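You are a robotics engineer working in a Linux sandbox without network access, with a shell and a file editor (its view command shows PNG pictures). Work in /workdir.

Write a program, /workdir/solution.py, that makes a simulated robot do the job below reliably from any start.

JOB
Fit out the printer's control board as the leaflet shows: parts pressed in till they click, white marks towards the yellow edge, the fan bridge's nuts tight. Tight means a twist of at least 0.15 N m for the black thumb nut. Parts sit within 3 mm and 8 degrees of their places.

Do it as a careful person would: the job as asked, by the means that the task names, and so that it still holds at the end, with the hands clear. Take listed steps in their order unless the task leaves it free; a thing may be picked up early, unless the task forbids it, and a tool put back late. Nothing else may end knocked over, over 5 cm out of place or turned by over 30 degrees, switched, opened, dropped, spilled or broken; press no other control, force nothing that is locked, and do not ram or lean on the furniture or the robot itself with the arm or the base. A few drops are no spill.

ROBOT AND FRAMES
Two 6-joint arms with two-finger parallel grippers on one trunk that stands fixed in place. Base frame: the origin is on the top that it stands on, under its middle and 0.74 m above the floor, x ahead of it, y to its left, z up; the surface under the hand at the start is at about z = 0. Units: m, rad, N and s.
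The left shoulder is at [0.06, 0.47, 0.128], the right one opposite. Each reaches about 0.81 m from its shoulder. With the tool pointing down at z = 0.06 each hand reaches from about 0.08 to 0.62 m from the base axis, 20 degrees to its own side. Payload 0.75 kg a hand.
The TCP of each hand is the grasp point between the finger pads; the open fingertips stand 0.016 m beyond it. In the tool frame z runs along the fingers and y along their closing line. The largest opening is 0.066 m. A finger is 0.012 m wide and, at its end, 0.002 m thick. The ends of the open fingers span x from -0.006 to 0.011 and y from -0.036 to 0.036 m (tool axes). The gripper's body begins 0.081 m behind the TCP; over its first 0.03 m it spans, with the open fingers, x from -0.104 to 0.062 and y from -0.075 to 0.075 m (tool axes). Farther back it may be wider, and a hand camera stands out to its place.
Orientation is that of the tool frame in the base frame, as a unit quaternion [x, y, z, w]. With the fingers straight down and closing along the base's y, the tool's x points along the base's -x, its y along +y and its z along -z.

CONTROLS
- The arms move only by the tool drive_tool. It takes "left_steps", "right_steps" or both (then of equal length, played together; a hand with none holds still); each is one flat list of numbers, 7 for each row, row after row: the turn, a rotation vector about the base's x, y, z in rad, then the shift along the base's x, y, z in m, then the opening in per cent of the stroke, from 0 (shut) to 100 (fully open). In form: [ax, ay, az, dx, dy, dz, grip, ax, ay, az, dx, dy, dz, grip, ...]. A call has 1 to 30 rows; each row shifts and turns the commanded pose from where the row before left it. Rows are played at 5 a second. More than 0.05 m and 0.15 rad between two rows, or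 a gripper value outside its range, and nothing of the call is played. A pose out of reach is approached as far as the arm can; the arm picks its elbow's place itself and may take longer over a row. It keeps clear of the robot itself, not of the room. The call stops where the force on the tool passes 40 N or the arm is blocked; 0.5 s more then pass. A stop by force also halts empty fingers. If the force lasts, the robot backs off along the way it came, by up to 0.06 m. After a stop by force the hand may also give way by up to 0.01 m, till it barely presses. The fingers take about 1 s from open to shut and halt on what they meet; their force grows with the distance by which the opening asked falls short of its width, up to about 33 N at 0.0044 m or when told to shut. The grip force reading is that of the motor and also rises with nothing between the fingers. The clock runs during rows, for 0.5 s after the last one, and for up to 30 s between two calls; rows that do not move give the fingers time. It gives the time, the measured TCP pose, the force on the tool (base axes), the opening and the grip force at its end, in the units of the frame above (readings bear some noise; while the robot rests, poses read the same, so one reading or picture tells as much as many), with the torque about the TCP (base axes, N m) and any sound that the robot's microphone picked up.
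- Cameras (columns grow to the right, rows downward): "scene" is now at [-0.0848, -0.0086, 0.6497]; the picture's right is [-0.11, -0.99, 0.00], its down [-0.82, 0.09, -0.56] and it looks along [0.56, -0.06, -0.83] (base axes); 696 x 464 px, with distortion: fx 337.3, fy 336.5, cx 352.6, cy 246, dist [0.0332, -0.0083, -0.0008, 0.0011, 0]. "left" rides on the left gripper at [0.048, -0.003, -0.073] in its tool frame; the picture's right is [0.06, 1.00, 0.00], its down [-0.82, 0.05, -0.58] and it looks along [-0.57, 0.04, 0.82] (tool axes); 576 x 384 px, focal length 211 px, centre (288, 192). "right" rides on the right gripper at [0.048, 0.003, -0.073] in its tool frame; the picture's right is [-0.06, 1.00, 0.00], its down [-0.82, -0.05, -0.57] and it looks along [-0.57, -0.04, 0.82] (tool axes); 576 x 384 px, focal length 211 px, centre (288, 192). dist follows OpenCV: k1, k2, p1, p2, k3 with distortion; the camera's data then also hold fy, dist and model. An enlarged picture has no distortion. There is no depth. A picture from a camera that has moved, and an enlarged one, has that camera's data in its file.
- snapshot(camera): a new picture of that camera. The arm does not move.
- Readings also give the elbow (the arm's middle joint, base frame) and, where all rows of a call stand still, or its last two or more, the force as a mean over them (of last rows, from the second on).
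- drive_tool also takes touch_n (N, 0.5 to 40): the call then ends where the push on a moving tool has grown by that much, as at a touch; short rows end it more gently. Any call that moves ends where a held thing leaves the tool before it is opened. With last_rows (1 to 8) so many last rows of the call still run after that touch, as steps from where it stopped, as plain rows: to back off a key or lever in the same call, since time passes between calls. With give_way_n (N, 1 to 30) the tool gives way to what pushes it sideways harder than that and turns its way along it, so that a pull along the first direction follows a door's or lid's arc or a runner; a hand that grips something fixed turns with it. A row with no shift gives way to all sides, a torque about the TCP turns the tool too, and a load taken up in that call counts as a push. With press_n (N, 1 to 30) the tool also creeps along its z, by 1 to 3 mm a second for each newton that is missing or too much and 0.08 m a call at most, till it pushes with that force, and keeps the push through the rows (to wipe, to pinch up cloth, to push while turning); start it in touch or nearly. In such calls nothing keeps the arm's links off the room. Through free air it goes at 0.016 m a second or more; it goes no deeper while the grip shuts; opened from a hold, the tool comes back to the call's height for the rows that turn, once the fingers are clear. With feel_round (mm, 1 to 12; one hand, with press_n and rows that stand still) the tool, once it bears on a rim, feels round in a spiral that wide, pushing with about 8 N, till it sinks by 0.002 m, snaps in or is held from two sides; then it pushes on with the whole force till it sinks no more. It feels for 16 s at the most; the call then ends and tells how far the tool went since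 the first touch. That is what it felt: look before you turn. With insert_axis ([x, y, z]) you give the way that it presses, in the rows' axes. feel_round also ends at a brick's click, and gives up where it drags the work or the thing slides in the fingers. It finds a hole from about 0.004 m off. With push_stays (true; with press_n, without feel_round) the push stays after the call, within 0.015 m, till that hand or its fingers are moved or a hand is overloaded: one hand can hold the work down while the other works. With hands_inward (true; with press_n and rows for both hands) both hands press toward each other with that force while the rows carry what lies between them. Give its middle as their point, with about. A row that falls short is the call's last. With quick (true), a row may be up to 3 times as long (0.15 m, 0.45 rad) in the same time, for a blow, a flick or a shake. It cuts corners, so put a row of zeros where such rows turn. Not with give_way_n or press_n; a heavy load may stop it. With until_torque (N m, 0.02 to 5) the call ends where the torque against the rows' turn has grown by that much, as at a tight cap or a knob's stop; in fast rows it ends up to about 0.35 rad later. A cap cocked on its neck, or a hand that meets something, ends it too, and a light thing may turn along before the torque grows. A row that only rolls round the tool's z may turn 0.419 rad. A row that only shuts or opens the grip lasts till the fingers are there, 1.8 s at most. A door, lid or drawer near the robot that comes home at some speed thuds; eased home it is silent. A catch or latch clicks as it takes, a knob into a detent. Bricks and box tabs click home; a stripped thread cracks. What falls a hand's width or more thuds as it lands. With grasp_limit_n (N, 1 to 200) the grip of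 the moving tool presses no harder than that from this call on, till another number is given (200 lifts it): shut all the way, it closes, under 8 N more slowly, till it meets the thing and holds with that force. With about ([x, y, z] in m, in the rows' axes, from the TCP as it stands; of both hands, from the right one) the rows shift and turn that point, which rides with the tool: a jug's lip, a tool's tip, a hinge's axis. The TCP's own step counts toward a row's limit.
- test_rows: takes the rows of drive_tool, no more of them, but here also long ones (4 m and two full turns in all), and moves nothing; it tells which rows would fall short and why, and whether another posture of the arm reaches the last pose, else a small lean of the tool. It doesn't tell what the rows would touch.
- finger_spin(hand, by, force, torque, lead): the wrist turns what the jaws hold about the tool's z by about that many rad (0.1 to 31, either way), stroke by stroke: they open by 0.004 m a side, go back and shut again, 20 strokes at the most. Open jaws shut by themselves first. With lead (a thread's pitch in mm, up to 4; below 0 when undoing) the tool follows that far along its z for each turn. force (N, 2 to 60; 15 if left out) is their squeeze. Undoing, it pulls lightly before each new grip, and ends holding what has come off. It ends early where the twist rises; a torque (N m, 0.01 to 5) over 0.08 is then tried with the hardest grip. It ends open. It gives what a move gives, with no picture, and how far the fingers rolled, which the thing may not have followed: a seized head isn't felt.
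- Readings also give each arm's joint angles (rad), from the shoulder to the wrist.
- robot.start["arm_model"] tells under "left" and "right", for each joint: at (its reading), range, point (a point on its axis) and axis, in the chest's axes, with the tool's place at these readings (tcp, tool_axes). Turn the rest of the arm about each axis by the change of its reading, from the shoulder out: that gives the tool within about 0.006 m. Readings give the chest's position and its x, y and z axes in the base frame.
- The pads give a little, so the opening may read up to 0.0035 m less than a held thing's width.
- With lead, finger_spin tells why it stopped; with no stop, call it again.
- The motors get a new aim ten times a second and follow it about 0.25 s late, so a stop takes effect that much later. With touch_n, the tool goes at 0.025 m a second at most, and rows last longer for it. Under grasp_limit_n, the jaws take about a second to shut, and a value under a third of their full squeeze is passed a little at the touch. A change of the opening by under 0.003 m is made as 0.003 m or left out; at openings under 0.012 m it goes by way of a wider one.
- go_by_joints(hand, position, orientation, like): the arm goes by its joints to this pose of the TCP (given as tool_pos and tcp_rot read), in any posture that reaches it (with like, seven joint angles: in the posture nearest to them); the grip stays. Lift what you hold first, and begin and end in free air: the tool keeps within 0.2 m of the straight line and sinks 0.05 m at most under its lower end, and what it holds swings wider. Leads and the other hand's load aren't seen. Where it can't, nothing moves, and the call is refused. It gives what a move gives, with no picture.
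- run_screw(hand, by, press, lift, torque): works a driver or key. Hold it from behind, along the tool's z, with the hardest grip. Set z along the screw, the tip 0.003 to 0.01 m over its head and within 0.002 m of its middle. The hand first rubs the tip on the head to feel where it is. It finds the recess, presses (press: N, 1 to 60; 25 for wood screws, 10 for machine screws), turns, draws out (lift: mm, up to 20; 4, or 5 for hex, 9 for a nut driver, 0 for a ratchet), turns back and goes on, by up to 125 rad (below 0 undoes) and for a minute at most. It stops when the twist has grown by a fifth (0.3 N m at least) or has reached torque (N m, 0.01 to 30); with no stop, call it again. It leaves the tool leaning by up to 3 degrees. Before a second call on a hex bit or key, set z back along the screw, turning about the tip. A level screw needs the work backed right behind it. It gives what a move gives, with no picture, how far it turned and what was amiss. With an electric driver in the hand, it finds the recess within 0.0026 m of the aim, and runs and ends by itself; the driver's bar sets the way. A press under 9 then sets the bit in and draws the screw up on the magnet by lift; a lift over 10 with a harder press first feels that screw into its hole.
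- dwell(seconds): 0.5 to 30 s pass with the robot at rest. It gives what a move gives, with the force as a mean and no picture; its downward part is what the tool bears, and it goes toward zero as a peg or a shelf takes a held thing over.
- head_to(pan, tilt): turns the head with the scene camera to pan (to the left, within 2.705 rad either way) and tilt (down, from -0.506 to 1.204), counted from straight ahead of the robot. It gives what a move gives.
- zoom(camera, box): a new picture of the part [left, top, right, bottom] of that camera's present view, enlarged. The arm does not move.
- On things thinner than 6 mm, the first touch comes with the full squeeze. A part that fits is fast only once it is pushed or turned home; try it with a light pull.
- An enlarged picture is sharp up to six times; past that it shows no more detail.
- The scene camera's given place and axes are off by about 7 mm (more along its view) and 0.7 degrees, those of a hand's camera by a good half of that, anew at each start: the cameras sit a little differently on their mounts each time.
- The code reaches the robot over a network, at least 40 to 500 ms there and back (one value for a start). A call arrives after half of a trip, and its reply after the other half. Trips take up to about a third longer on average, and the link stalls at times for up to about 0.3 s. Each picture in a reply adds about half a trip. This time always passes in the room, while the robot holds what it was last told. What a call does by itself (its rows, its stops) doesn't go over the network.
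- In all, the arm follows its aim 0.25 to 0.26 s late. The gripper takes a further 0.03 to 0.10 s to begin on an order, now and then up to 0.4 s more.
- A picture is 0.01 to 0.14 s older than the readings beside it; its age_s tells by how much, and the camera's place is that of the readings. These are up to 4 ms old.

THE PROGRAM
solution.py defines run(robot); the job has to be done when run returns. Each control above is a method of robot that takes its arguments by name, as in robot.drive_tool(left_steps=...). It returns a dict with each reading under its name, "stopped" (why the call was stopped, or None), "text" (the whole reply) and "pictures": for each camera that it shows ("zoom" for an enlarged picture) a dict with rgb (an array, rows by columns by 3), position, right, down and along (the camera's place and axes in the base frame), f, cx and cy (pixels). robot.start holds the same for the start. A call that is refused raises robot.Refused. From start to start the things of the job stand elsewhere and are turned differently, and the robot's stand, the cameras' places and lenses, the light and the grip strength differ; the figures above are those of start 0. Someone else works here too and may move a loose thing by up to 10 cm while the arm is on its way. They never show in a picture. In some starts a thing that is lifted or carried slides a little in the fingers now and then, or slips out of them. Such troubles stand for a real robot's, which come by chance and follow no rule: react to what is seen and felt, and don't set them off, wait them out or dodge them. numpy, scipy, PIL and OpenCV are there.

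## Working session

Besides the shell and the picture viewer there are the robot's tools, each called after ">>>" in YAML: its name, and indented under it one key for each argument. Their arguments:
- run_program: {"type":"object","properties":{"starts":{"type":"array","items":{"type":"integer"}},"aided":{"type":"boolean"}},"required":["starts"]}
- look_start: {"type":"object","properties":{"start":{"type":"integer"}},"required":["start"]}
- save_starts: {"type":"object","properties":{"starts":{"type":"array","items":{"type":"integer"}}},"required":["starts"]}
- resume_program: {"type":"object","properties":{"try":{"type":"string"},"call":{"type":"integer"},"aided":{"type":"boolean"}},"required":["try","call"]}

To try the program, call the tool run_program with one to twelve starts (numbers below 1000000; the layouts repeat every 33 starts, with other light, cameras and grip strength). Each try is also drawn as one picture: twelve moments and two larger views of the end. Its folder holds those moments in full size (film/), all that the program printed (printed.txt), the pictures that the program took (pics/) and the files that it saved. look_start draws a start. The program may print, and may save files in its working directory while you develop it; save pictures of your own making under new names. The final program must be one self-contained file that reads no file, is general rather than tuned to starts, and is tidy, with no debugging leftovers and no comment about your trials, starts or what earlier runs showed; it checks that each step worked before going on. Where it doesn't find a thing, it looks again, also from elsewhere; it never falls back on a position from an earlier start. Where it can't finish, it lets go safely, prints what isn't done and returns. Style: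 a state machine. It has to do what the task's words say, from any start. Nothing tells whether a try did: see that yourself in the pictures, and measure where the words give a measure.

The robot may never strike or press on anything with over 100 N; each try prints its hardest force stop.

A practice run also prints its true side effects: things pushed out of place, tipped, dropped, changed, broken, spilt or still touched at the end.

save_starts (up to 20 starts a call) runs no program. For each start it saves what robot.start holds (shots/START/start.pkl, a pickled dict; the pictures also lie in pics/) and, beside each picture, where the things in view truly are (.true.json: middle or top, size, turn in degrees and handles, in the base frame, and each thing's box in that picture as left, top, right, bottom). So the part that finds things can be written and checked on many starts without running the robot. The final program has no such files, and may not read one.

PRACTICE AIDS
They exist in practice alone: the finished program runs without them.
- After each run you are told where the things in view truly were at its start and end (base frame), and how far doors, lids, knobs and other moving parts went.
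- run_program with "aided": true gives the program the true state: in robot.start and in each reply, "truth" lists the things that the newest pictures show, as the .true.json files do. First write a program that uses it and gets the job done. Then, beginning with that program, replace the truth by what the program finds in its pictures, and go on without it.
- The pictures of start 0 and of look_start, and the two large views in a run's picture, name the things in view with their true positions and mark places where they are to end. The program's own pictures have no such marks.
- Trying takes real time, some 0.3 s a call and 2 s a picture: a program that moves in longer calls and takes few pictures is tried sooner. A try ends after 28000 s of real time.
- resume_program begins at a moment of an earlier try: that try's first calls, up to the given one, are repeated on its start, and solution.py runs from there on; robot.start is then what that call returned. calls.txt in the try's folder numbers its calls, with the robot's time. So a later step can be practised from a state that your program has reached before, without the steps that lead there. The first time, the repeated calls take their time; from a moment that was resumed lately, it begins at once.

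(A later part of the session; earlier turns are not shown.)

```bash
cd /workdir && ls runs | tail -20 && cat dev/lg.sh && wc -l src/*.py && cat src/90_job.py
```

```text
026_start3
026_start4
027_start1
027_start2
027_start3
027_start4
028_start0
028_start1
028_start2
028_start3
028_start4
029_start1
030_start1
031_start0
031_start1
031_start12
031_start17
031_start24
031_start32
test
#!/bin/bash
# lg.sh RUN from to [pattern]
awk -v a=$2 -v b=$3 '{s=$0; sub(/^\[ */,"",s); t=s+0; if(t>=a&&t<=b) print}' /workdir/runs/$1/log.txt | grep -v -E "saved|survey" | grep -E "${4:-.}" | sed -E 's/ +/ /g; s/\[ /[/g; s/ \]/]/g; s/Spot\(colour=//; s/at=array//' | cut -c1-${W:-170}
   115 src/10_geometry.py
   145 src/20_shapes.py
   418 src/30_vision.py
   201 src/35_things.py
    80 src/40_kinematics.py
   228 src/50_rig.py
    73 src/55_calibration.py
   125 src/60_room.py
    74 src/65_spots.py
   276 src/70_survey.py
   190 src/75_finder.py
   331 src/80_planner.py
   512 src/90_job.py
  2768 total
# ---------------------------------------------------------------------------------------------
# The job
# ---------------------------------------------------------------------------------------------

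# Tries to land a part, in mm beside its seat along the camera's view, where that camera judges worst.
ASIDES = (0, 0, 0, 1.2, -1.2, 2.2, -2.2)


class Job:
    """The state machine. Each state is a method that does one step, checks it, and returns the next state."""
    MOST_FAILURES = 14  # for one part
    TWIST = 0.26        # N m to which the nuts are tightened
    WRIST_RANGE = 2.7   # rad that the wrist rolls each way to turn them

    def __init__(self, robot):
        self.bench = Bench(robot)
        self.rig, self.room, self.finder = self.bench.rig, self.bench.room, Finder(self.bench)
        self.todo = list(PLAN)
        self.planner = None     # for the part in hand
        self.part = None
        self.last_seen = None   # where that part was, if it has been lost
        self.arm = None         # the arm that last held it
        self.grasp = None       # with which the other hand is to take it over
        self.seat = None        # its pose in the board's frame when it is fitted
        self.board_in_doubt = False
        self.failures = self.passes = self.presses = self.clicks = self.strokes = 0

    def run(self, state):
        while state is not None:
            try:
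                state = state()
            except Trouble as trouble:
                print(f"{state.__name__}: {trouble}")
                self.failures += 1
                state = self.recover if self.failures < self.MOST_FAILURES else self.give_up

    # ----- getting ready

    def prepare(self):
        bench = self.bench
        for arm in self.rig.arms:
            self.rig.follow(arm, arm.line(forward(arm.name, arm.home), 35), 1)
        bench.find_board()
        for arm in self.rig.arms:
            bench.calibrate(arm)
        self.finder.survey()
        return self.locate_bridge

    def locate_bridge(self):
        """The bridge lies among the small parts, so the hands have to know where."""
        self.finder.find(BRIDGE)
        return self.begin_part

    def begin_part(self):
        if not self.todo:
            return self.finish
        self.planner = Planner(self.bench, *self.todo[0])
        self.part = self.last_seen = self.seat = None
        self.failures = self.strokes = 0
        return self.find

    def end_part(self):
        self.bench.parts.remove(self.part)
        self.bench.fitted.append((self.part.kind, self.seat))
        self.todo.pop(0)
        return self.begin_part

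    # ----- getting a part into the right hand, the right way round

    def find(self):
        self.part = self.finder.find(self.planner.kind, self.last_seen)
        return self.pick

    def lose(self, why):
        """Forgets the part, but not where it was."""
        part, self.part, self.seat, self.strokes = self.part, None, None, 0
        self.last_seen = np.r_[part.middle[:2], BOARD_HEIGHT + 10 if over_board(self.bench.board, part.middle) else 10]
        self.bench.parts.remove(part)
        if part.holder is not None:
            part.holder.load = None
        raise Trouble(f"the {part.kind.name} {why}")

    def take(self, arm, grasp, back):
        """Closes a hand on the part, after a look from `back` mm short of it."""
        rig, bench, part = self.rig, self.bench, self.part
        loose, goal = part.holder is None, part.pose @ grasp.closing
        arm.grip, away = min(FULL_OPENING, grasp.width + 2 * SPARE), -goal[:3, 2]
        self.room.approach(arm, goal @ shift(-back * Z), *([30 * Z + 15 * away] * loose), 35 * away)
        expected = part.pose
        astray = np.eye(4) if loose else bench.compare_hands(part, arm)
        if not bench.watch(arm, part, 0.04, 2.5, astray=astray):
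            rig.withdraw(arm, 40 * away)
            if loose:
                self.lose("is not where it was")
            raise Trouble(f"the other hand does not see the {part.kind.name}")
        if loose:
            bench.ground(part)
        moved = gap(expected, part.pose, part.kind.shape.middle)
        if norm(moved[3:]) > (10 if loose else 7) or norm(moved[:3]) > (12 if loose else 7) * DEG:
            rig.withdraw(arm, 40 * away)
            raise Trouble(f"the {part.kind.name} is not as it was")
        rig.settle(arm, part.pose @ grasp.closing @ shift(-(back - 2) * Z), 1.2, 3.0, 2)
        rig.move(arm, part.pose @ grasp.closing, 5)
        rig.settle(arm, part.pose @ grasp.closing, 0.9, 0.8, 3)
        floor = hand_clearance(arm.tool[None], np.array([grasp.width]), SPARE, bench.floors())[0] if loose else np.inf
        if floor < 2.5 and carry(part.pose, part.kind.body.hull)[:, 2].max() - carry(arm.tool, TIP)[2] < 7:
            rig.move(arm, shift(-(max(0, floor) + 1) * Z) @ arm.tool)
        error = gap(part.pose @ grasp.closing, arm.tool, TIP)[3:] @ goal[:3, :3]
        rig.set_grip(arm, 0)
        if not -4.5 < arm.opening - grasp.width < 2.5 or arm.opening < 1:
            rig.set_grip(arm, grasp.width + 2 * SPARE + 3)
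            rig.withdraw(arm, 45 * away)
            if loose:
                self.lose("was missed")
            raise Trouble(f"the other hand missed the {part.kind.name}")
        if not loose:
            part.holder.load = None
        part.pinch(arm, shift(-error * (1, 0, 1)) @ inverse(grasp.tool))

    def pick(self):
        part, self.passes, self.seat = self.part, 0, None
        try:
            arm, grasp = self.planner.first_grasp(part)
        except Trouble:
            self.lose("cannot be taken as it seems to lie")
        self.bench.make_way(arm)
        self.take(arm, grasp, 17)
        self.rig.withdraw(arm, 40 * Z, 8)
        return self.inspect

    def inspect(self):
        """Sees how the part sits in the hand, and decides how to go on."""
        part = self.part
        self.measure_hold(0.07, 1.5)
        _, hold, self.grasp = self.planner.onward(part.holder, self.planner.hold(part), FETCHING_OUT + 1 + self.failures)
        if hold is None or self.grasp is not None and self.passes >= 4:
            return self.put_down
        if self.grasp is not None:
            return self.hand_over
        self.seat, self.clicks, self.presses, self.strokes = self.planner.best_seat(part), self.rig.clicks, 0, 0
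        return {BRIDGE: self.lay_bridge, NUT: self.start_nut}.get(part.kind, self.insert)

    def measure_hold(self, angle, distance, picture=None):
        part, arm = self.part, self.part.holder
        if arm.opening < 1:
            self.lose("has slipped out")
        if self.bench.watch(arm, part, angle, distance, picture) or self.bench.watch(arm, part, 0.2, 4.0):
            return
        if part.kind is not BRIDGE:
            picture = arm.close_up(around(carry(arm.tool, TIP), part.kind.shape.radius + 15))
            near, _ = patch_near(picture, part.kind.colour, carry(inverse(arm.mount), TIP), 30)
            fit = locate(picture, part.kind, near, self.bench.covers(arm, part))
            if fit.good:
                anew = sighted(part.kind, arm, fit)
                part.pose, part.covariance, part.sure = anew.pose, anew.covariance, 0.0
                return
        raise Trouble(f"the {part.kind.name} is not to be made out in the hand")

    def hand_over(self):
        part, grasp, giver = self.part, self.grasp, self.part.holder
        taker = self.rig.other(giver)
        self.passes += 1
        self.bench.make_way(giver)
        self.room.travel(giver, self.planner.meeting(part, grasp))
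        self.take(taker, grasp, 20)
        self.rig.set_grip(giver, giver.opening + 1.2 + 2 * SPARE)
        self.rig.withdraw(giver, -60 * giver.tool[:3, 2], 8)
        return self.inspect

    def let_go(self, spare, back=22):
        part, arm = self.part, self.part.holder
        self.rig.relax(arm)
        part.place, part.holder, arm.load, self.arm = part.pose, None, None, arm
        part.loosen(1.5 * DEG, 0.7)
        self.rig.set_grip(arm, arm.opening + 1.2 + 2 * spare)
        if back:
            self.rig.withdraw(arm, -back * arm.tool[:3, 2], 5)

    def set_down(self):
        arm = self.part.holder
        self.bench.make_way(arm)
        goal = self.planner.resting_place(self.part)
        self.room.approach(arm, shift(6 * Z) @ goal, 40 * Z)
        self.rig.settle(arm, goal, 3, 1, 2)
        self.let_go(SPARE)
        self.rig.withdraw(arm, 30 * Z)

    def put_down(self):
        """Sets the part down in the open, to take it anew."""
        self.set_down()
        self.lose("had to be set down")

    # ----- pressing a part in

    def see_socket(self, arm, picture, hidden):
        """The seat's pose in the base frame, as this picture shows it."""
        bench, pivot = self.bench, self.seat[:3, 3]
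        matcher, expected = Matcher(picture, BOARD, None, hidden), inverse(arm.pose) @ bench.board
        spread = 1.5 * bench.calibration.spread(arm, pivot)
        fit = matcher.track(expected, spread + doubt(0.004, 1), pivot, 3, 0.5)
        if fit.edges < 0.62:
            fit = max(fit, matcher.track(expected, spread + doubt(0.016, 4), pivot, 5, 0.62), key=lambda fit: fit.score)
        if fit.edges < 0.35:
            self.board_in_doubt = True
            raise Trouble("the socket is not to be made out")
        if fit.edges > 0.5:
            bench.note_board(arm.pose @ fit.pose, pivot)
        return arm.pose @ fit.pose @ self.seat

    def socket_picture(self, arm):
        return arm.close_up(np.vstack([around(carry(self.bench.board, self.seat[:3, 3]), 32), carry(self.part.pose, self.part.kind.shape.hull)]))

    def sight(self, aside=0.0):
        """Sees the held part and its socket in one picture. Returns the seat's pose, so many mm off along the view."""
        arm = self.part.holder
        picture = self.socket_picture(arm)
        self.measure_hold(0.03, 0.7, picture)
        socket = self.see_socket(arm, picture, self.bench.covers(arm))
        return shift(aside * unit((socket - arm.pose)[:3, 3] * (1, 1, 0))) @ socket

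    def offset(self, socket):
        """The held part's turn from its seat, and where the end of its stem is from the socket's mouth."""
        end = (0, 0, -self.part.kind.stem)
        T = inverse(socket) @ self.part.pose
        return turn_vector(T[:3, :3]), carry(T, end)

    def hover(self, socket, height):
        """The tool's pose that holds the end of the part's stem so high over the socket's mouth."""
        return socket @ shift((self.part.kind.stem + height) * Z) @ inverse(self.part.place)

    def bring(self, rim):
        """Brings the held part over a rim that lies so high over its socket's mouth."""
        arm = self.part.holder
        self.bench.make_way(arm)
        self.room.approach(arm, self.hover(self.bench.board @ self.seat, rim + 7), 45 * Z, 25 * Z)

    def land(self, rim, points, aside):
        """Lowers the held part gently on that rim, steering by some points of it. Returns the seat's pose."""
        rig, part, arm = self.rig, self.part, self.part.holder
        socket = self.sight(aside)
        rig.settle(arm, self.hover(socket, rim + 2.5), 0.55, 1.5, 7, carry(part.place, points))
        rig.move(arm, self.hover(socket, rim - 1.5), 2)
        rig.push(arm, carry(part.pose, np.mean(points, 0)), [-4 * socket[:3, 2]] * 3)
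        return socket

    def lift_off(self, rim, socket):
        arm = self.part.holder
        self.rig.relax(arm)
        self.rig.withdraw(arm, (5 + max(0, rim - self.offset(socket)[1][2])) * Z, 3)

    def insert(self):
        part, arm = self.part, self.part.holder
        self.bring(0)
        for aside in ASIDES:
            self.land(0, [(0, 0, -part.kind.stem)], aside)
            socket = self.sight(aside)
            if self.push_in(socket):
                return self.release
            _, at = self.offset(socket)
            if -2.6 < at[2] < 2.5:  # it stands on the socket's rim, which tells how far from the camera it is
                ray = unit(part.middle - arm.pose[:3, 3])
                part.pose = shift(ray * np.clip((at[2] + 0.4) / -(ray @ socket[:3, 2]), -2, 3)) @ part.pose
            self.lift_off(0, socket)
        raise Trouble(f"the {part.kind.name} does not go in")

    def push_in(self, socket):
        """Pushes harder and harder, as long as the part goes straight in. Says whether it is in."""
        rig, part, arm = self.rig, self.part, self.part.holder
        (turned, first), bias = self.offset(socket), np.zeros(3)
        astray = norm(first[:2]) + 10 * abs(turned[2])
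        if rig.clicks > self.clicks or astray > (2.6 if first[2] < -1.8 else 1.5):
            return rig.clicks > self.clicks
        for force in (9, 14, 18, 22, 25):
            sway = np.r_[-socket[:3, :3] @ (turned + bias), 0, 0, 0]
            stopped = rig.push(arm, carry(part.pose, (0, 0, 0)), [-force * socket[:3, 2]] * 3, [sway] * 3)["stopped"]
            turned, at = self.offset(socket)
            bias += 0.7 * (turned - np.clip(turned, -1 * DEG, 1 * DEG))
            if rig.clicks > self.clicks:
                return True
            stuck = at[2] > -3.2 and at[2] > max(-1.8, first[2] - 0.6) or at[2] > -2.5 and force > 14
            if stopped or norm((at - first)[:2]) > 2.5 or stuck and (force > 9 or astray > 0.9):
                return False
        return True

    def release(self):
        self.let_go(RELEASE)
        return self.check

    def see_placed(self, angle=0.04):
        """Looks at the part that has been let go. Returns its seat's pose in the base frame."""
        bench, part, arm = self.bench, self.part, self.arm
        picture = self.socket_picture(arm)
        if not (bench.watch(arm, part, angle, 1.5, picture) or bench.watch(arm, part, 0.15, 4.0, picture)):
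            self.rig.withdraw(arm, 40 * Z)
            if self.is_fixed():
                raise Trouble(f"the {part.kind.name} is not to be made out at its place")
            self.lose("is not at its place")
        return self.see_socket(arm, picture, bench.covers(arm) + in_view(arm, [(part.kind.body, part.pose)]))

    def misfit(self):
        """The turn and shift of the part that has been let go from its seat."""
        placed = inverse(self.see_placed()) @ self.part.pose
        return min((gap(np.eye(4), placed @ S) for S in self.part.kind.symmetry), key=lambda error: norm(error[:3]))

    def is_fixed(self):
        """Whether the part has clicked, or the nut is well on its thread."""
        return self.seat is not None and (self.strokes > 2 if self.part.kind is NUT else self.rig.clicks > self.clicks)

    def check(self):
        """Looks whether the part sits home; it is pressed on till it has clicked and stands straight."""
        error, clicked = self.misfit(), self.rig.clicks > self.clicks
        if norm(error[3:5]) > 2.7 or norm(error[:3]) > 14 * DEG or self.presses == 2 and not clicked:
            self.rig.withdraw(self.arm, 40 * Z)
            raise Trouble(f"the {self.part.kind.name} does not sit home")
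        if clicked and (norm(error[:3]) < 4.5 * DEG or self.presses):
            self.rig.withdraw(self.arm, 30 * Z)
            return self.end_part
        return self.press

    def press(self):
        """Presses the part home with the shut fingertips."""
        rig, part, arm = self.rig, self.part, self.arm
        top, down, clicks = carry(part.pose, part.kind.top), -self.bench.board[:3, 2], rig.clicks
        self.presses += 1
        rig.set_grip(arm, 0)
        over = shift(top - carry(arm.tool, TIP)) @ arm.tool
        rig.move(arm, shift(4 * Z) @ over, 6)
        rig.settle(arm, shift(3 * Z) @ over, 0.8, 1.5, 3)
        rig.move(arm, shift(-1 * Z) @ over, 2)
        for force in (10, 17, 23, 28)[:2 if clicks > self.clicks else None]:
            sway = np.r_[gap(arm.tool, over)[:3], 0, 0, 0]
            if rig.push(arm, carry(arm.tool, TIP), [force * down] * 4, [sway] * 4)["stopped"] or rig.clicks > clicks:
                break
        rig.relax(arm)
        rig.withdraw(arm, 20 * Z, 6)
        rig.set_grip(arm, 30)
        part.loosen(2 * DEG, 2)
        return self.check

    # ----- the bridge and its nuts

    def lay_bridge(self):
        rig, part, arm = self.rig, self.part, self.part.holder
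        self.bring(STUD)
        for aside in ASIDES:
            socket = self.land(STUD, [(0, y, 0) for _, y, _ in POSTS], aside)
            for _ in range(5):
                height = self.offset(socket)[1][2]
                rig.push(arm, part.middle, [-4 * socket[:3, 2]] * 3, [np.r_[gap(part.pose, socket)[:3], 0, 0, 0]] * 3)
                if self.offset(socket)[1][2] > height - 0.6:
                    break
            socket = self.sight()
            if self.offset(socket)[1][2] < 2.5:
                self.let_go(RELEASE + 1)
                rig.withdraw(arm, 25 * Z)
                return self.check_bridge
            self.lift_off(STUD, socket)
        raise Trouble("the fan bridge does not go over its studs")

    def check_bridge(self):
        error = self.misfit()
        if norm(error[3:]) > 3 or norm(error[:3]) > 2 * DEG:
            raise Trouble("the fan bridge sits askew")
        return self.end_part

    def start_nut(self):
        """Sets the nut on its stud and gives it a first turn; a short one, if it is not held on the wrist's axis."""
        part, arm = self.part, self.part.holder
        self.bring(STUD_END)
        for aside in ASIDES:
            self.land(STUD_END, [(0, 0, 0)], aside)
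            socket = self.sight(aside)
            if norm(self.offset(socket)[1][:2]) < 1.3:
                wobble = norm(part.place[:2, 3]) + lean(part.place) / DEG
                stroke = 2 * np.arcsin(3 / wobble) if wobble > 3 else np.inf
                self.rig.roll(arm, min(stroke, self.WRIST_RANGE - arm.motors[5]), 0.2, until_torque=0.15)
                socket = self.sight(aside)
                if norm(self.offset(socket)[1][:2]) < 1.8:
                    self.strokes, part.sure = 1, np.inf
                    return self.screw
            self.lift_off(STUD_END, socket)
        raise Trouble("the nut does not find its stud")

    def regrip(self, roll):
        """Takes the nut anew, square to its stud, with the wrist rolled to this angle. Returns the nut's height."""
        rig, part = self.rig, self.part
        if part.holder is not None:
            self.let_go(8, 0)
        arm = self.arm

        def grip_pose(seat, height, roll):
            joints = backward(arm.name, arm.eased(seat @ pose(DOWN, (0, 0, height + 4 + TIP[2]))))
            return forward(arm.name, np.r_[joints[:5], roll])

        seat = self.bench.board @ self.seat
        above = grip_pose(seat, np.clip(self.offset(seat)[1][2], 0, STUD_END) + 3, arm.joints[5])
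        if norm(gap(arm.tool, above)[3:]) > 30:
            self.bench.make_way(arm)
            self.room.travel(arm, backward(arm.name, arm.eased(shift(30 * Z) @ above)))
        rig.move(arm, above)
        rig.roll(arm, roll - arm.motors[5])
        seat = self.see_placed(0.15)
        turned, at = self.offset(seat)
        if norm(at[:2]) > 3 or lean(pose(DOWN) @ inverse(seat) @ part.pose) > 15 * DEG:
            self.strokes = 0
            raise Trouble("the nut is off its stud")
        part.place = seat @ pose(spin(2, turned[2]), at[2] * Z)
        rig.settle(arm, grip_pose(seat, np.clip(at[2] - 1, 0, STUD_END), arm.joints[5]), 0.6, 1.3, 4, [TIP[2] * Z])
        rig.set_grip(arm, 0)
        part.pinch(arm, inverse(arm.tool) @ part.pose)
        if abs(arm.opening - 22.5) > 2.5:
            raise Trouble("the fingers missed the nut")
        return at[2]

    def screw(self):
        """Turns the nut on by one stroke of the wrist."""
        height = self.regrip(-self.WRIST_RANGE)
        rig, arm = self.rig, self.arm
        self.strokes += 1
        if height > max(5, STUD_END + 3 - 0.6 * self.strokes):
            self.strokes = 0
            raise Trouble("the nut does not take the thread")
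        if self.strokes > 16:
            raise Trouble("the nut does not get tight")
        rig.push(arm, self.part.middle, [-(3 if self.strokes < 4 else 0.1) * Z] * 2)
        return self.screw if rig.roll(arm, 2 * self.WRIST_RANGE, 0.3, until_torque=0.13) else self.tighten

    def tighten(self):
        """Turns on by small steps, till the nut holds against the twist."""
        arm, twists = self.arm, [0.0, 0.0]
        while arm.motors[5] < self.WRIST_RANGE + 0.1 and len(twists) < 14:
            self.rig.roll(arm, 0.05)
            twists.append(-arm.torque @ arm.tool[:3, 2])
            if min(twists[-2:]) > self.TWIST or np.sum(np.array(twists) > 0.75 * self.TWIST) > 6:
                self.let_go(8)
                return self.check_nut
        return self.screw

    def check_nut(self):
        """A nut that is tight before it is down has jammed, and is undone by a stroke."""
        if self.offset(self.see_placed(0.15))[1][2] < 3.7:
            self.rig.withdraw(self.arm, 30 * Z)
            return self.end_part
        self.regrip(self.WRIST_RANGE)
        self.rig.roll(self.arm, -2 * self.WRIST_RANGE, 0.3)
        self.strokes = 1
        raise Trouble("the nut had jammed")

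    # ----- when things go wrong

    def recover(self):
        if self.bench.leaflet is None:
            return self.prepare
        if self.planner is None:
            return self.locate_bridge
        self.planner.whim, self.planner.targets = 0.1 * self.failures, {}
        for arm in self.rig.arms:
            self.rig.relax(arm)
        part = self.part
        if part is None:
            return self.find
        part.loosen(3 * DEG, 2)
        if part.holder is not None and (self.strokes or self.is_fixed()):
            self.let_go(8 if part.kind is NUT else RELEASE)
        self.draw_back()
        if self.board_in_doubt:
            self.board_in_doubt = False
            self.bench.follow_board()
        if part.holder is not None:
            return self.put_down if self.failures % 4 == 0 and part.holder.opening > 1 else self.inspect
        if self.strokes or self.is_fixed():
            part.place = self.bench.board @ self.seat @ shift(max(0, STUD_END - self.strokes) * Z * (part.kind is NUT))
            return self.screw if part.kind is NUT else self.check_again
        return self.pick

    def draw_back(self):
        """Takes the hands away from the board and from each other."""
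        for arm in self.rig.arms:
            tips, other = carry(arm.tool, TIP), self.rig.other(arm)
            if arm.load is None and other.load is not None and norm(tips - other.load.middle) < 70:
                self.rig.set_grip(arm, max(arm.grip, arm.opening + 2 * SPARE))
                self.rig.withdraw(arm, -50 * arm.tool[:3, 2])
            elif over_board(self.bench.board, tips) and tips[2] < BOARD_HEIGHT + 70:
                self.rig.withdraw(arm, 25 * Z)

    def check_again(self):
        """Looks from elsewhere at a part that has clicked, but did not seem to sit home."""
        self.arm = self.finder.look_at(self.part.middle, (125, 200), earlier=[self.arm.pose]) or self.arm
        error = self.misfit()
        if norm(error[3:]) < 3.5 and norm(error[:3]) < 8 * DEG:
            return self.end_part
        self.seat = None
        raise Trouble(f"the {self.part.kind.name} has to come out again")

    def give_up(self):
        """Lets go of everything, and says what is left."""
        print("Not done:", ", ".join(kind.name for kind, _ in self.todo))
        with contextlib.suppress(Trouble):
            if self.part is not None and self.part.holder is not None:
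                self.set_down()
        return self.finish

    def finish(self):
        for arm in self.rig.arms:
            with contextlib.suppress(Trouble):
                self.bench.park(arm)
        return None


def run(robot):
    job = Job(robot)
    job.run(job.prepare)
```

```bash
cd /workdir && cat dev/debug.py dev/x7.py && cat runs/031_start1/printed.txt | cut -c1-200 | tail -20 && W=150 dev/lg.sh 031_start1 150 900 | head -230
```

```text
# development aids, appended to the program
import pickle as _pickle, time as _time, sys as _sys
_sys.path.insert(0,'/workdir/dev')
np.set_printoptions(precision=2,suppress=True,linewidth=170)
_LOG=open('log.txt','w',buffering=1); _CLOCK=[0.0,0]
_VERBOSE=[False]; _LAST=[]; _PIC=[]
def say(*a): print('[%4.0f #%d]'%tuple(_CLOCK),*a,file=_LOG)
def _wrap(cls,name,after=None,before=None):
    f=getattr(cls,name)
    def g(self,*a,**k):
        if before: before(self,*a,**k)
        r=f(self,*a,**k)
        if after: after(r,self,*a,**k)
        return r
    setattr(cls,name,g)
def _called(r,self,control,**k):
    _CLOCK[0]=r['clock']; _CLOCK[1]+=1
    if 'truth' in r: TRUTH[:]=r['truth']
    extra=[l for l in r['text'].split('\n') if not l.startswith(('clock','left_','right_','chest','head pan','left joints','right joints','truth'))]
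    if r['stopped'] or extra: say('   reply',control,r['stopped'],' | '.join(extra)[:400])
    _pickle.dump(dict(n=_CLOCK[1],control=control,args=k,clock=r['clock'],stopped=r['stopped'],arms={a.name:dict(motors=a.motors,joints=a.joints,aim=a.aim,tool=a.tool,force=a.force,torque=np.array(r[a.name+'_torque']),opening=a.opening) for a in self.arms}),_CALLS); _CALLS.flush()
TRUTH=[]; _CALLS=open('calls.pkl','wb')
_wrap(Rig,'call',_called)
_wrap(Rig,'ask',lambda r,s,c,**k: c in('zoom','snapshot') and 'heard' in r['text'] and say('   reply',c,[l for l in r['text'].split('\n') if 'heard' in l]))
def _developed(P,self,shot):
    _CLOCK[1]+=1; P.number=_CLOCK[1]; P.white=self.white; P.cam=self.name; _PIC[:]=[P]
_wrap(Camera,'develop',_developed)
def _name(shape):
    for k,v in globals().items():
        for o in (v.values() if isinstance(v,dict) else v if isinstance(v,list) else [v]):
            if o is shape: return k
            if isinstance(o,Kind) and o.shape is shape: return o.name
    return 'other'
def _tracked(fit,self,T,spread,pivot=None,*a,**k):
    P=self.picture; pv=self.shape.middle if pivot is None else pivot; g=twice(T).T@gap(T,fit.pose,pv); sd=np.sqrt(np.diag(fit.covariance))
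    if _VERBOSE[0]: say('   track',getattr(P,'cam',''),getattr(P,'number',''),_name(self.shape),'e %.2f c %.2f seen %.0f'%(fit.edges,fit.colour,fit.seen),'moved',g[:3]/DEG,g[3:],'sd',sd[:3]/DEG,sd[3:])
    _LAST[:]=[fit,self]
_wrap(Matcher,'track',_tracked)
# state saving for resumed runs
def _known():
    out={}
    for k,v in globals().items():
        for n,o in (v.items() if isinstance(v,dict) else enumerate(v) if isinstance(v,list) else [(None,v)]):
            if k.startswith('_'): continue
            if isinstance(o,(Kind,Shape)): out[(k,n)]=o
            if isinstance(o,Kind):
                for j,g in enumerate(o.grips): out[(k,n,j)]=g
    for k,v in globals().items():
        if isinstance(v,type) and v.__module__==Shape.__module__ : out[('class',k)]=v
    return out
def save(b,tag):
    known={id(o):k for k,o in _known().items()}; rb=(b.bench if hasattr(b,'bench') else b).rig.robot; known[id(rb)]='robot'
    class Pk(_pickle.Pickler):
        def persistent_id(self,o): return known.get(id(o))
        def reducer_override(self,o):
            if isinstance(o,Picture): return (type(o),(o.rgb[:1,:1],o.focal,o.centre,o.camera),{'size':o.size})
            if isinstance(o,Planner): return (type(o),(o.bench,o.kind,o.seat[:3,3]))
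            return NotImplemented
    with open('state_%s.pkl'%tag,'wb') as f: Pk(f).dump((b,SAG,list(_CLOCK),list(TRUTH)))
    say('saved',tag)
def load(robot,path):
    known=_known(); known['robot']=robot
    class Up(_pickle.Unpickler):
        def persistent_load(self,k): return known[k]
    b,sag,clock,truth=Up(open('/workdir/runs/'+path,'rb')).load(); SAG[:]=sag; _CLOCK[:]=clock; TRUTH[:]=truth
    for a in getattr(b,'rig').arms:
        if not hasattr(a,'command'): a.command=forward(a.name,a.motors)[:3,:3]
    return b
_PICS=open('pics.pkl','wb')
def keep(P,tag,**k): _pickle.dump(dict(tag=tag,n=P.number,cam=P.cam,white=P.white,focal=P.focal,centre=P.centre,camera=P.camera,jpg=cv2.imencode('.jpg',np.clip(P.rgb*P.white+0.5,0,255).astype('u1'),[1,97,cv2.IMWRITE_JPEG_SAMPLING_FACTOR,cv2.IMWRITE_JPEG_SAMPLING_FACTOR_444])[1],**k),_PICS); _PICS.flush()
def report(b):
    c=b.calibration; sd=np.sqrt(np.diag(c.covariance)); u=np.r_[[1/DEG]*3,1,1,1]
    say('board',c.board[:3,3],turn_vector(c.board[:3,:3])/DEG,'sd',sd[c.slots['board']]*u)
    for a in b.rig.arms: say(a.name,a.offsets/DEG,'sd',sd[c.slots[a.name+' joints']]/DEG,'mount',a.mount[:3,3],'sd',sd[c.slots[a.name]]*u,a.white)

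def _hid(h): return [(s.solids,p) for s,p in h]
def _watch(f):
    def g(self,camera,part,angle,distance,picture=None,astray=np.eye(4)):
        before=part.pose; cov=part.covariance; fits=[]; tr=Matcher.track
        def t(m,*a,**k): r=tr(m,*a,**k); fits.append(r); return r
        Matcher.track=t
        try: r=f(self,camera,part,angle,distance,picture,astray)
        finally: Matcher.track=tr
        fit=min(fits,key=lambda q:np.abs(camera.pose@q.pose-part.pose).sum()); P=picture or _PIC[0]; flip=angle_between(before,part.pose)>2.5 and part.kind.flip is not None
        b=before@part.kind.flip if flip else before; m=part.kind.shape.middle; ray=unit(part.middle-camera.pose[:3,3]); own=ray@part.pose[:3,:3]
        d=gap(b,part.pose if r else camera.pose@fit.pose,m); raw=gap(part.pose,camera.pose@fit.pose,m)
        say('  watch',camera.name,part.kind.name,'OK' if r else 'BAD','e %.2f c %.2f seen %.0f sure %.0f'%(fit.edges,fit.colour,fit.seen,part.sure),'FLIP'*flip,'turned %.1f side %.1f depth %.1f (raw %+.1f %.1fdeg) sd %.1f'%(norm(d[:3])/DEG,norm(d[3:]-ray*(d[3:]@ray)),d[3:]@ray,raw[3:]@ray,norm(raw[:3])/DEG,np.sqrt(own@part.covariance[3:,3:]@own)))
        keep(P,'watch' if r else 'BAD',T=inverse(camera.pose)@part.pose if r else fit.pose,kind=part.kind.name,prior=inverse(camera.pose)@before,cov=cov,doubt=(angle,distance),hidden=_hid(self.covers(camera,part,astray)))
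        return r
    return g
Bench.watch=_watch(Bench.watch)
def _ground(f):
    def g(self,part):
        h=self.afloat(part.kind,part.pose,self.floors()); f(self,part); say('  afloat %.1f -> %.1f'%(h,self.afloat(part.kind,part.pose,self.floors())))
    return g
Bench.ground=_ground(Bench.ground)
def _compared(r,s,part,taker):
    fit,m=_LAST; E=inverse(part.holder.pose)@taker.tool; d=gap(np.eye(4),inverse(E)@fit.pose,TIP)
    say('  hands e %.2f seen %.0f'%(fit.edges,fit.seen),d[:3]/DEG,d[3:],'sd',np.sqrt(np.diag(fit.covariance))[3:]); keep(m.picture,'hands',T=fit.pose,prior=E,opening=taker.opening,kind='hand',hidden=_hid(m.hidden))
_wrap(Bench,'compare_hands',_compared)
def _locate(f):
    def g(picture,kind,near,hidden):
        fit=f(picture,kind,near,hidden); T=picture.camera@fit.pose
        say('  locate',kind.name,'e %.2f c %.2f seen %.0f score %.0f'%(fit.edges,fit.colour,fit.seen,fit.score),carry(T,kind.shape.middle),'tilt %.0f'%(np.arccos(T[2,2])/DEG))
        keep(picture,'locate' if fit.good else 'no',T=fit.pose,kind=kind.name,near=near,hidden=_hid(hidden)); return fit
    return g
locate=_locate(locate)
def _state(name):
    f=getattr(Job,name)
    def g(self):
        if name=='begin_part': save(self,str(len(self.bench.fitted)))
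        if name in ('insert','lay_bridge','start_nut','tighten'): save(self,name+str(len(self.bench.fitted)))
        say('STATE',name,self.todo[0][0].name if self.todo else '','cpu %.0f'%_time.process_time())
        try: return f(self)
        except Trouble as t: say('TROUBLE',t); raise
    g.__name__=name; setattr(Job,name,g)
for _n in 'prepare locate_bridge begin_part find pick inspect hand_over insert release check press recover give_up finish lay_bridge check_bridge start_nut screw tighten check_nut check_again put_down'.split():
    if hasattr(Job,_n): _state(_n)
_wrap(Finder,'examine',before=lambda s,spot:say(' examine',spot))
_wrap(Finder,'examine_bridge',lambda r,s,spot:(say(' bridge',spot,'e %.2f c %.2f'%(_LAST[0].edges,_LAST[0].colour),[p.middle for p in s.bench.parts if p.kind is BRIDGE]),keep(_PIC[0],'bridge',T=inverse(_PIC[0].camera)@s.bench.parts[-1].pose if s.bench.parts else _LAST[0].pose,kind=BRIDGE.name)))
_wrap(Finder,'look_around',lambda r,s,t:(say(' look around',t),keep(_PIC[0],'around')))
_wrap(Finder,'survey',lambda r,s:say(' survey',' '.join('%s(%.0f,%.0f):%.0f'%(q.colour,*q.at[:2],q.area) for q in s.bench.spots)))
_COST=[0]; _wrap(Planner,'onward',lambda r,*a:_COST.__setitem__(0,r[0]))
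def _g(g): return 'None' if g is None else 'z %s y %s tip %s w %.1f c %.2f'%(g.tool[:3,2],g.tool[:3,1],carry(g.tool,TIP),g.width,g.cost)
_wrap(Planner,'first_grasp',lambda r,s,part:say(' first grasp',r[0].name,_g(r[1]),'lean %.0f slant %.0f'%(lean(part.pose@r[1].tool)/DEG,r[1].slant/DEG)))
_wrap(Job,'inspect',lambda r,s:say(' next grasp (%.1f)'%_COST[0],_g(s.grasp),'| held',_g(s.planner.hold(s.part)[0])))
Job.inspect.__name__='inspect'
_wrap(Planner,'meeting',lambda r,s,part,g:say(' meeting',forward(part.holder.name,r)[:3,3],r))
_wrap(Rig,'set_grip',lambda r,s,arm,o,**k:say('  grip',arm.name,'%.1f -> %.1f'%(o,arm.opening)))
_wrap(Rig,'settle',lambda r,s,arm,goal,across=0,along=0,tries=0,points=(TIP,):say('  settled',r,twice(goal).T@gap(goal,arm.tool,np.mean(points,0))*np.r_[[1/DEG]*3,1,1,1]))
_SOCKET=[]
def _sighted(S,s,*a):
    _SOCKET[:]=[S,s]; t,a=s.offset(S); fit=_LAST[0]; d=gap(s.bench.board@s.seat,S)
    say('  sight e %.2f seen %.0f'%(fit.edges,fit.seen),'board off',d[:3]/DEG,d[3:],'=> turn',t/DEG,'end',a); keep(_LAST[1].picture,'board',T=fit.pose,kind='board',hidden=_hid(_LAST[1].hidden))
_wrap(Job,'sight',_sighted)
def _pushed(r,s,arm,point,forces,sways=None):
    e=''
    if _SOCKET and _SOCKET[1].part is not None and _SOCKET[1].part.holder is arm: t,a=_SOCKET[1].offset(_SOCKET[0]); e='turn %s end %s'%(t/DEG,a)
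    say('  push %.0f'%norm(forces[-1]),'F',arm.force,e or carry(arm.tool,TIP),'open %.1f'%arm.opening)
_wrap(Rig,'push',_pushed)
_wrap(Job,'see_placed',lambda r,s,*a:say('  placed e %.2f'%_LAST[0].edges,s.offset(r)[0]/DEG,s.offset(r)[1],'board',s.bench.board[:2,3]))
_wrap(Rig,'roll',lambda r,s,arm,angle,*a,**k:say('  roll %.2f'%angle,r,'q6 %.2f T %.2f'%(arm.motors[5],arm.torque[2]),'F',arm.force,'tcp',arm.tool[:3,3],'lean %.1f'%(lean(arm.tool)/DEG),'elbow %.2f'%arm.joints[2]))
def _deadline(s,*a,**k):
    if _CLOCK[0]>DEADLINE[0]: raise SystemExit('deadline')
DEADLINE=[3600]; _wrap(Rig,'relax',before=_deadline); _wrap(Room,'travel',before=_deadline)
_wrap(Job,'misfit',lambda r,s:say('  sits',r[:3]/DEG,r[3:]))
def run(robot):
    job=Job(robot); job.MOST_FAILURES=5; DEADLINE[0]=900
    job.todo=[PLAN[k] for k in (17,18,19)]
    job.run(job.prepare)
put_down: the thumb nut had to be set down
screw: the thumb nut is not to be made out at its place
screw: the thumb nut is not to be made out at its place
screw: the thumb nut is not to be made out at its place
screw: the thumb nut is not to be made out at its place
Not done: thumb nut, thumb nut
[158 #101] locate relay e 0.10 c 0.94 seen 175 score 405 [348.43 -392.6 46.45] tilt 74
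[158 #101] locate thumb nut e 0.18 c 0.94 seen 112 score 109 [363.26 -392.97 24.59] tilt 98
[162 #104] locate relay e 0.20 c 0.79 seen 107 score 232 [371.27 -390.86 11.51] tilt 82
[162 #104] locate thumb nut e 0.58 c 0.99 seen 209 score 679 [374.81 -389.4 20.75] tilt 1
[166 #107] locate relay e 0.21 c 0.83 seen 85 score 159 [381.65 -392.73 29.06] tilt 154
[166 #107] locate thumb nut e 0.62 c 0.97 seen 208 score 557 [375.65 -389.73 21.65] tilt 1
[166 #107] STATE pick thumb nut cpu 11
[166 #107] first grasp right z [0. 0. -1.] y [-0.95 0.31 0.] tip [0. 0. 4.1] w 23.8 c 0.07 lean 1 slant 0
[177 #111] watch right thumb nut OK e 0.62 c 0.97 seen 193 sure 109 turned 0.6 side 1.1 depth 0.4 (raw +0.0 0.2deg) sd 1.0
[177 #111] afloat 1.7 -> 1.0
[178 #112] settled True [-0.1 -0.22 -0.29 -0.94 0.25 0.63]
[181 #115] settled True [-0.17 -0.28 0.16 0.2 0.24 -0.05]
[182 #116] grip right 0.0 -> 22.5
[184 #117] STATE inspect thumb nut cpu 11
[184 #118] watch right thumb nut OK e 0.54 c 0.96 seen 191 sure 194 turned 0.3 side 0.1 depth -0.0 (raw -0.2 0.0deg) sd 0.9
[184 #118] next grasp (8.0) None | held z [-0.01 -0. -1.] y [-0.95 0.31 0.] tip [-0.13 -0.23 4.1] w 23.7 c 0.00
[184 #118] STATE put_down thumb nut cpu 12
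[194 #122] settled True [-0.19 -0.11 -0.1 -0.18 0.61 0.02]
[196 #124] grip right 32.7 -> 32.5
[199 #126] TROUBLE the thumb nut had to be set down
[199 #126] STATE recover thumb nut cpu 12
[201 #128] STATE find thumb nut cpu 12
[213 #131] look around [147.64 1.22 10.]
[213 #131] examine 'black', ([149.2 , 7.66, 10.]), area=164.0)
[216 #134] locate relay e 0.34 c 0.74 seen 118 score 273 [146.6 1.31 13.16] tilt 119
[216 #134] locate thumb nut e 0.59 c 0.95 seen 200 score 583 [146.69 2.84 10.27] tilt 1
[221 #137] locate relay e 0.24 c 0.75 seen 114 score 246 [142.12 6.28 6.97] tilt 125
[221 #137] locate thumb nut e 0.49 c 0.96 seen 211 score 519 [145.95 2.37 8.29] tilt 1
[221 #137] STATE pick thumb nut cpu 14
[221 #137] first grasp left z [0. 0. -1.] y [-0.95 0.31 0.] tip [-0.99 -3.04 4.1] w 23.8 c 0.11 lean 1 slant 0
[232 #141] watch left thumb nut OK e 0.62 c 0.93 seen 192 sure 78 turned 1.6 side 0.2 depth -0.4 (raw -0.0 0.6deg) sd 0.9
[232 #141] afloat 1.2 -> 0.7
[233 #142] settled True [0.05 0.06 0.22 -0.58 -0.57 -0.27]
[236 #145] settled True [-0.23 0.01 0.08 0.38 0.66 -0.28]
[237 #146] grip left 0.0 -> 22.7
[239 #147] STATE inspect thumb nut cpu 14
[239 #148] watch left thumb nut OK e 0.53 c 0.87 seen 190 sure 129 turned 1.5 side 0.1 depth 0.0 (raw +0.1 0.1deg) sd 0.9
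[239 #148] next grasp (0.3) None | held z [-0.01 -0.02 -1.] y [-0.96 0.29 0.] tip [-1.01 -3.54 4.41] w 23.9 c 0.00
[239 #148] STATE start_nut thumb nut cpu 14
[246 #151] watch left thumb nut OK e 0.52 c 0.96 seen 189 sure 231 turned 0.4 side 0.1 depth -0.0 (raw -0.1 0.4deg) sd 0.9
[246 #151] sight e 0.88 seen 153 board off [0.16 0.07 0.02] [-0.36 0.17 -0.36] => turn [-0.62 0.09 0.23] end [-2.71 -0.86 14.32]
[250 #155] settled True [0.09 0.05 0.02 0.7 0.05 0.99]
[252 #157] push 4 F [2.51 -4.08 9.65] turn [-0.32 0.46 0.23] end [-0.38 -0.29 7.46] open 22.8
[252 #158] watch left thumb nut OK e 0.57 c 0.95 seen 195 sure 231 turned 0.3 side 0.2 depth -0.1 (raw -0.1 0.4deg) sd 0.9
[252 #158] sight e 0.89 seen 164 board off [0.16 0.13 0.05] [-0.67 0.11 -0.39] => turn [-0.04 0.29 0.22] end [-0.12 -0.37 7.49]
[258 #159] roll 4.90 True q6 2.71 T 0.00 F [-0.2 -1.3 3.2] tcp [377.86 46.96 127.64] lean 3.9 elbow 0.95
[258 #160] watch left thumb nut OK e 0.47 c 0.93 seen 196 sure 231 turned 2.3 side 1.1 depth -0.1 (raw +0.1 0.6deg) sd 1.1
[258 #160] sight e 0.65 seen 332 board off [0.22 0.18 0.2] [-0.54 0.39 -0.37] => turn [1.3 2.15 80.31] end [-0.92 -0.08 5.63]
[258 #160] STATE screw thumb nut cpu 15
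[260 #162] grip left 40.3 -> 40.0
[265 #164] roll -5.45 True q6 -2.70 T 0.03 F [-4.4 5.8 -1.7] tcp [375.11 45.39 137.48] lean 0.9 elbow 0.92
[265 #165] watch left thumb nut OK e 0.57 c 0.98 seen 198 sure inf turned 4.7 side 0.5 depth -0.4 (raw +0.1 0.7deg) sd 0.9
[265 #165] placed e 0.82 [1.77 -0.27 81.33] [-0.27 0.02 5.84] board [333.93 -48.87]
[269 #169] settled True [-0.11 -0.25 0.16 -0.46 0.47 0.38]
[271 #170] grip left 0.0 -> 22.8
[272 #171] push 3 F [-0.4 0.4 5.7] turn [-0.49 -0.11 81.39] end [0.06 0.08 6.29] open 22.8
[276 #172] roll 5.40 True q6 2.70 T 0.00 F [-0.4 1.7 0.9] tcp [376.74 47.05 124.9] lean 2.0 elbow 0.97
[276 #172] STATE screw thumb nut cpu 15
[278 #174] grip left 40.3 -> 40.0
[282 #176] roll -5.43 True q6 -2.70 T 0.00 F [-4. 6.5 -1.1] tcp [375.47 45.43 130.22] lean 0.8 elbow 0.94
[282 #177] watch left thumb nut OK e 0.59 c 0.97 seen 194 sure inf turned 4.4 side 0.6 depth -0.7 (raw -0.2 0.4deg) sd 0.8
[282 #177] placed e 0.79 [1.46 -0.87 133.77] [-0.09 0.01 5.4] board [333.93 -48.87]
[286 #180] settled True [0.04 -0.06 -0. -0.07 0.52 -0.37]
[287 #181] grip left 0.0 -> 22.3
[288 #182] push 3 F [3.1 -3.8 7.8] turn [0.04 0.11 133.95] end [-0.06 0.19 5.07] open 22.3
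[292 #183] roll 5.40 True q6 2.70 T 0.01 F [-1.3 1.6 0.2] tcp [377.24 46.85 124.91] lean 2.0 elbow 0.96
[292 #183] STATE screw thumb nut cpu 15
[294 #185] grip left 39.6 -> 39.3
[298 #187] roll -5.42 True q6 -2.70 T -0.06 F [-4.3 5.1 -1.6] tcp [375.96 46.32 128.16] lean 0.6 elbow 0.94
[298 #188] watch left thumb nut BAD e 0.16 c 0.61 seen 193 sure inf turned 5.9 side 4.5 depth -0.2 (raw -0.2 5.9deg) sd 1.2
[298 #188] watch left thumb nut BAD e 0.19 c 0.74 seen 197 sure inf turned 8.9 side 5.6 depth 0.2 (raw +0.2 8.9deg) sd 1.2
[300 #189] TROUBLE the thumb nut is not to be made out at its place
[300 #189] STATE recover thumb nut cpu 16
[302 #191] STATE screw thumb nut cpu 16
[306 #194] roll 0.01 True q6 -2.71 T 0.02 F [5.2 -7.9 1.6] tcp [376.93 47.01 130.84] lean 0.6 elbow 0.94
[306 #195] watch left thumb nut BAD e 0.08 c 0.45 seen 158 sure inf turned 20.5 side 6.7 depth -0.6 (raw -0.6 20.5deg) sd 2.2
[306 #195] watch left thumb nut BAD e 0.13 c 0.61 seen 175 sure inf turned 5.6 side 9.3 depth -0.9 (raw -0.9 5.6deg) sd 2.2
[308 #196] TROUBLE the thumb nut is not to be made out at its place
[308 #196] STATE recover thumb nut cpu 16
[310 #198] STATE screw thumb nut cpu 16
[313 #201] roll 0.01 True q6 -2.70 T 0.02 F [0.2 -2.5 -1.2] tcp [377.7 48.28 129.09] lean 0.1 elbow 0.94
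[313 #202] watch left thumb nut BAD e 0.08 c 0.57 seen 154 sure inf turned 16.3 side 5.4 depth -0.1 (raw -0.1 16.3deg) sd 3.0
[313 #202] watch left thumb nut BAD e 0.11 c 0.67 seen 166 sure inf turned 3.3 side 9.2 depth 0.8 (raw +0.8 3.3deg) sd 3.0
[315 #203] TROUBLE the thumb nut is not to be made out at its place
[315 #203] STATE recover thumb nut cpu 16
[317 #205] STATE screw thumb nut cpu 16
[320 #208] roll 0.00 True q6 -2.70 T 0.01 F [3.6 -5.2 0.] tcp [376.12 47.19 131.47] lean 0.3 elbow 0.94
[320 #209] watch left thumb nut BAD e 0.14 c 0.29 seen 184 sure inf turned 6.2 side 3.2 depth -0.0 (raw -0.0 6.2deg) sd 3.6
[320 #209] watch left thumb nut BAD e 0.11 c 0.59 seen 166 sure inf turned 7.9 side 9.0 depth -0.6 (raw -0.6 7.9deg) sd 3.6
[322 #210] TROUBLE the thumb nut is not to be made out at its place
[322 #210] STATE give_up thumb nut cpu 16
[322 #210] STATE finish thumb nut cpu 16
```

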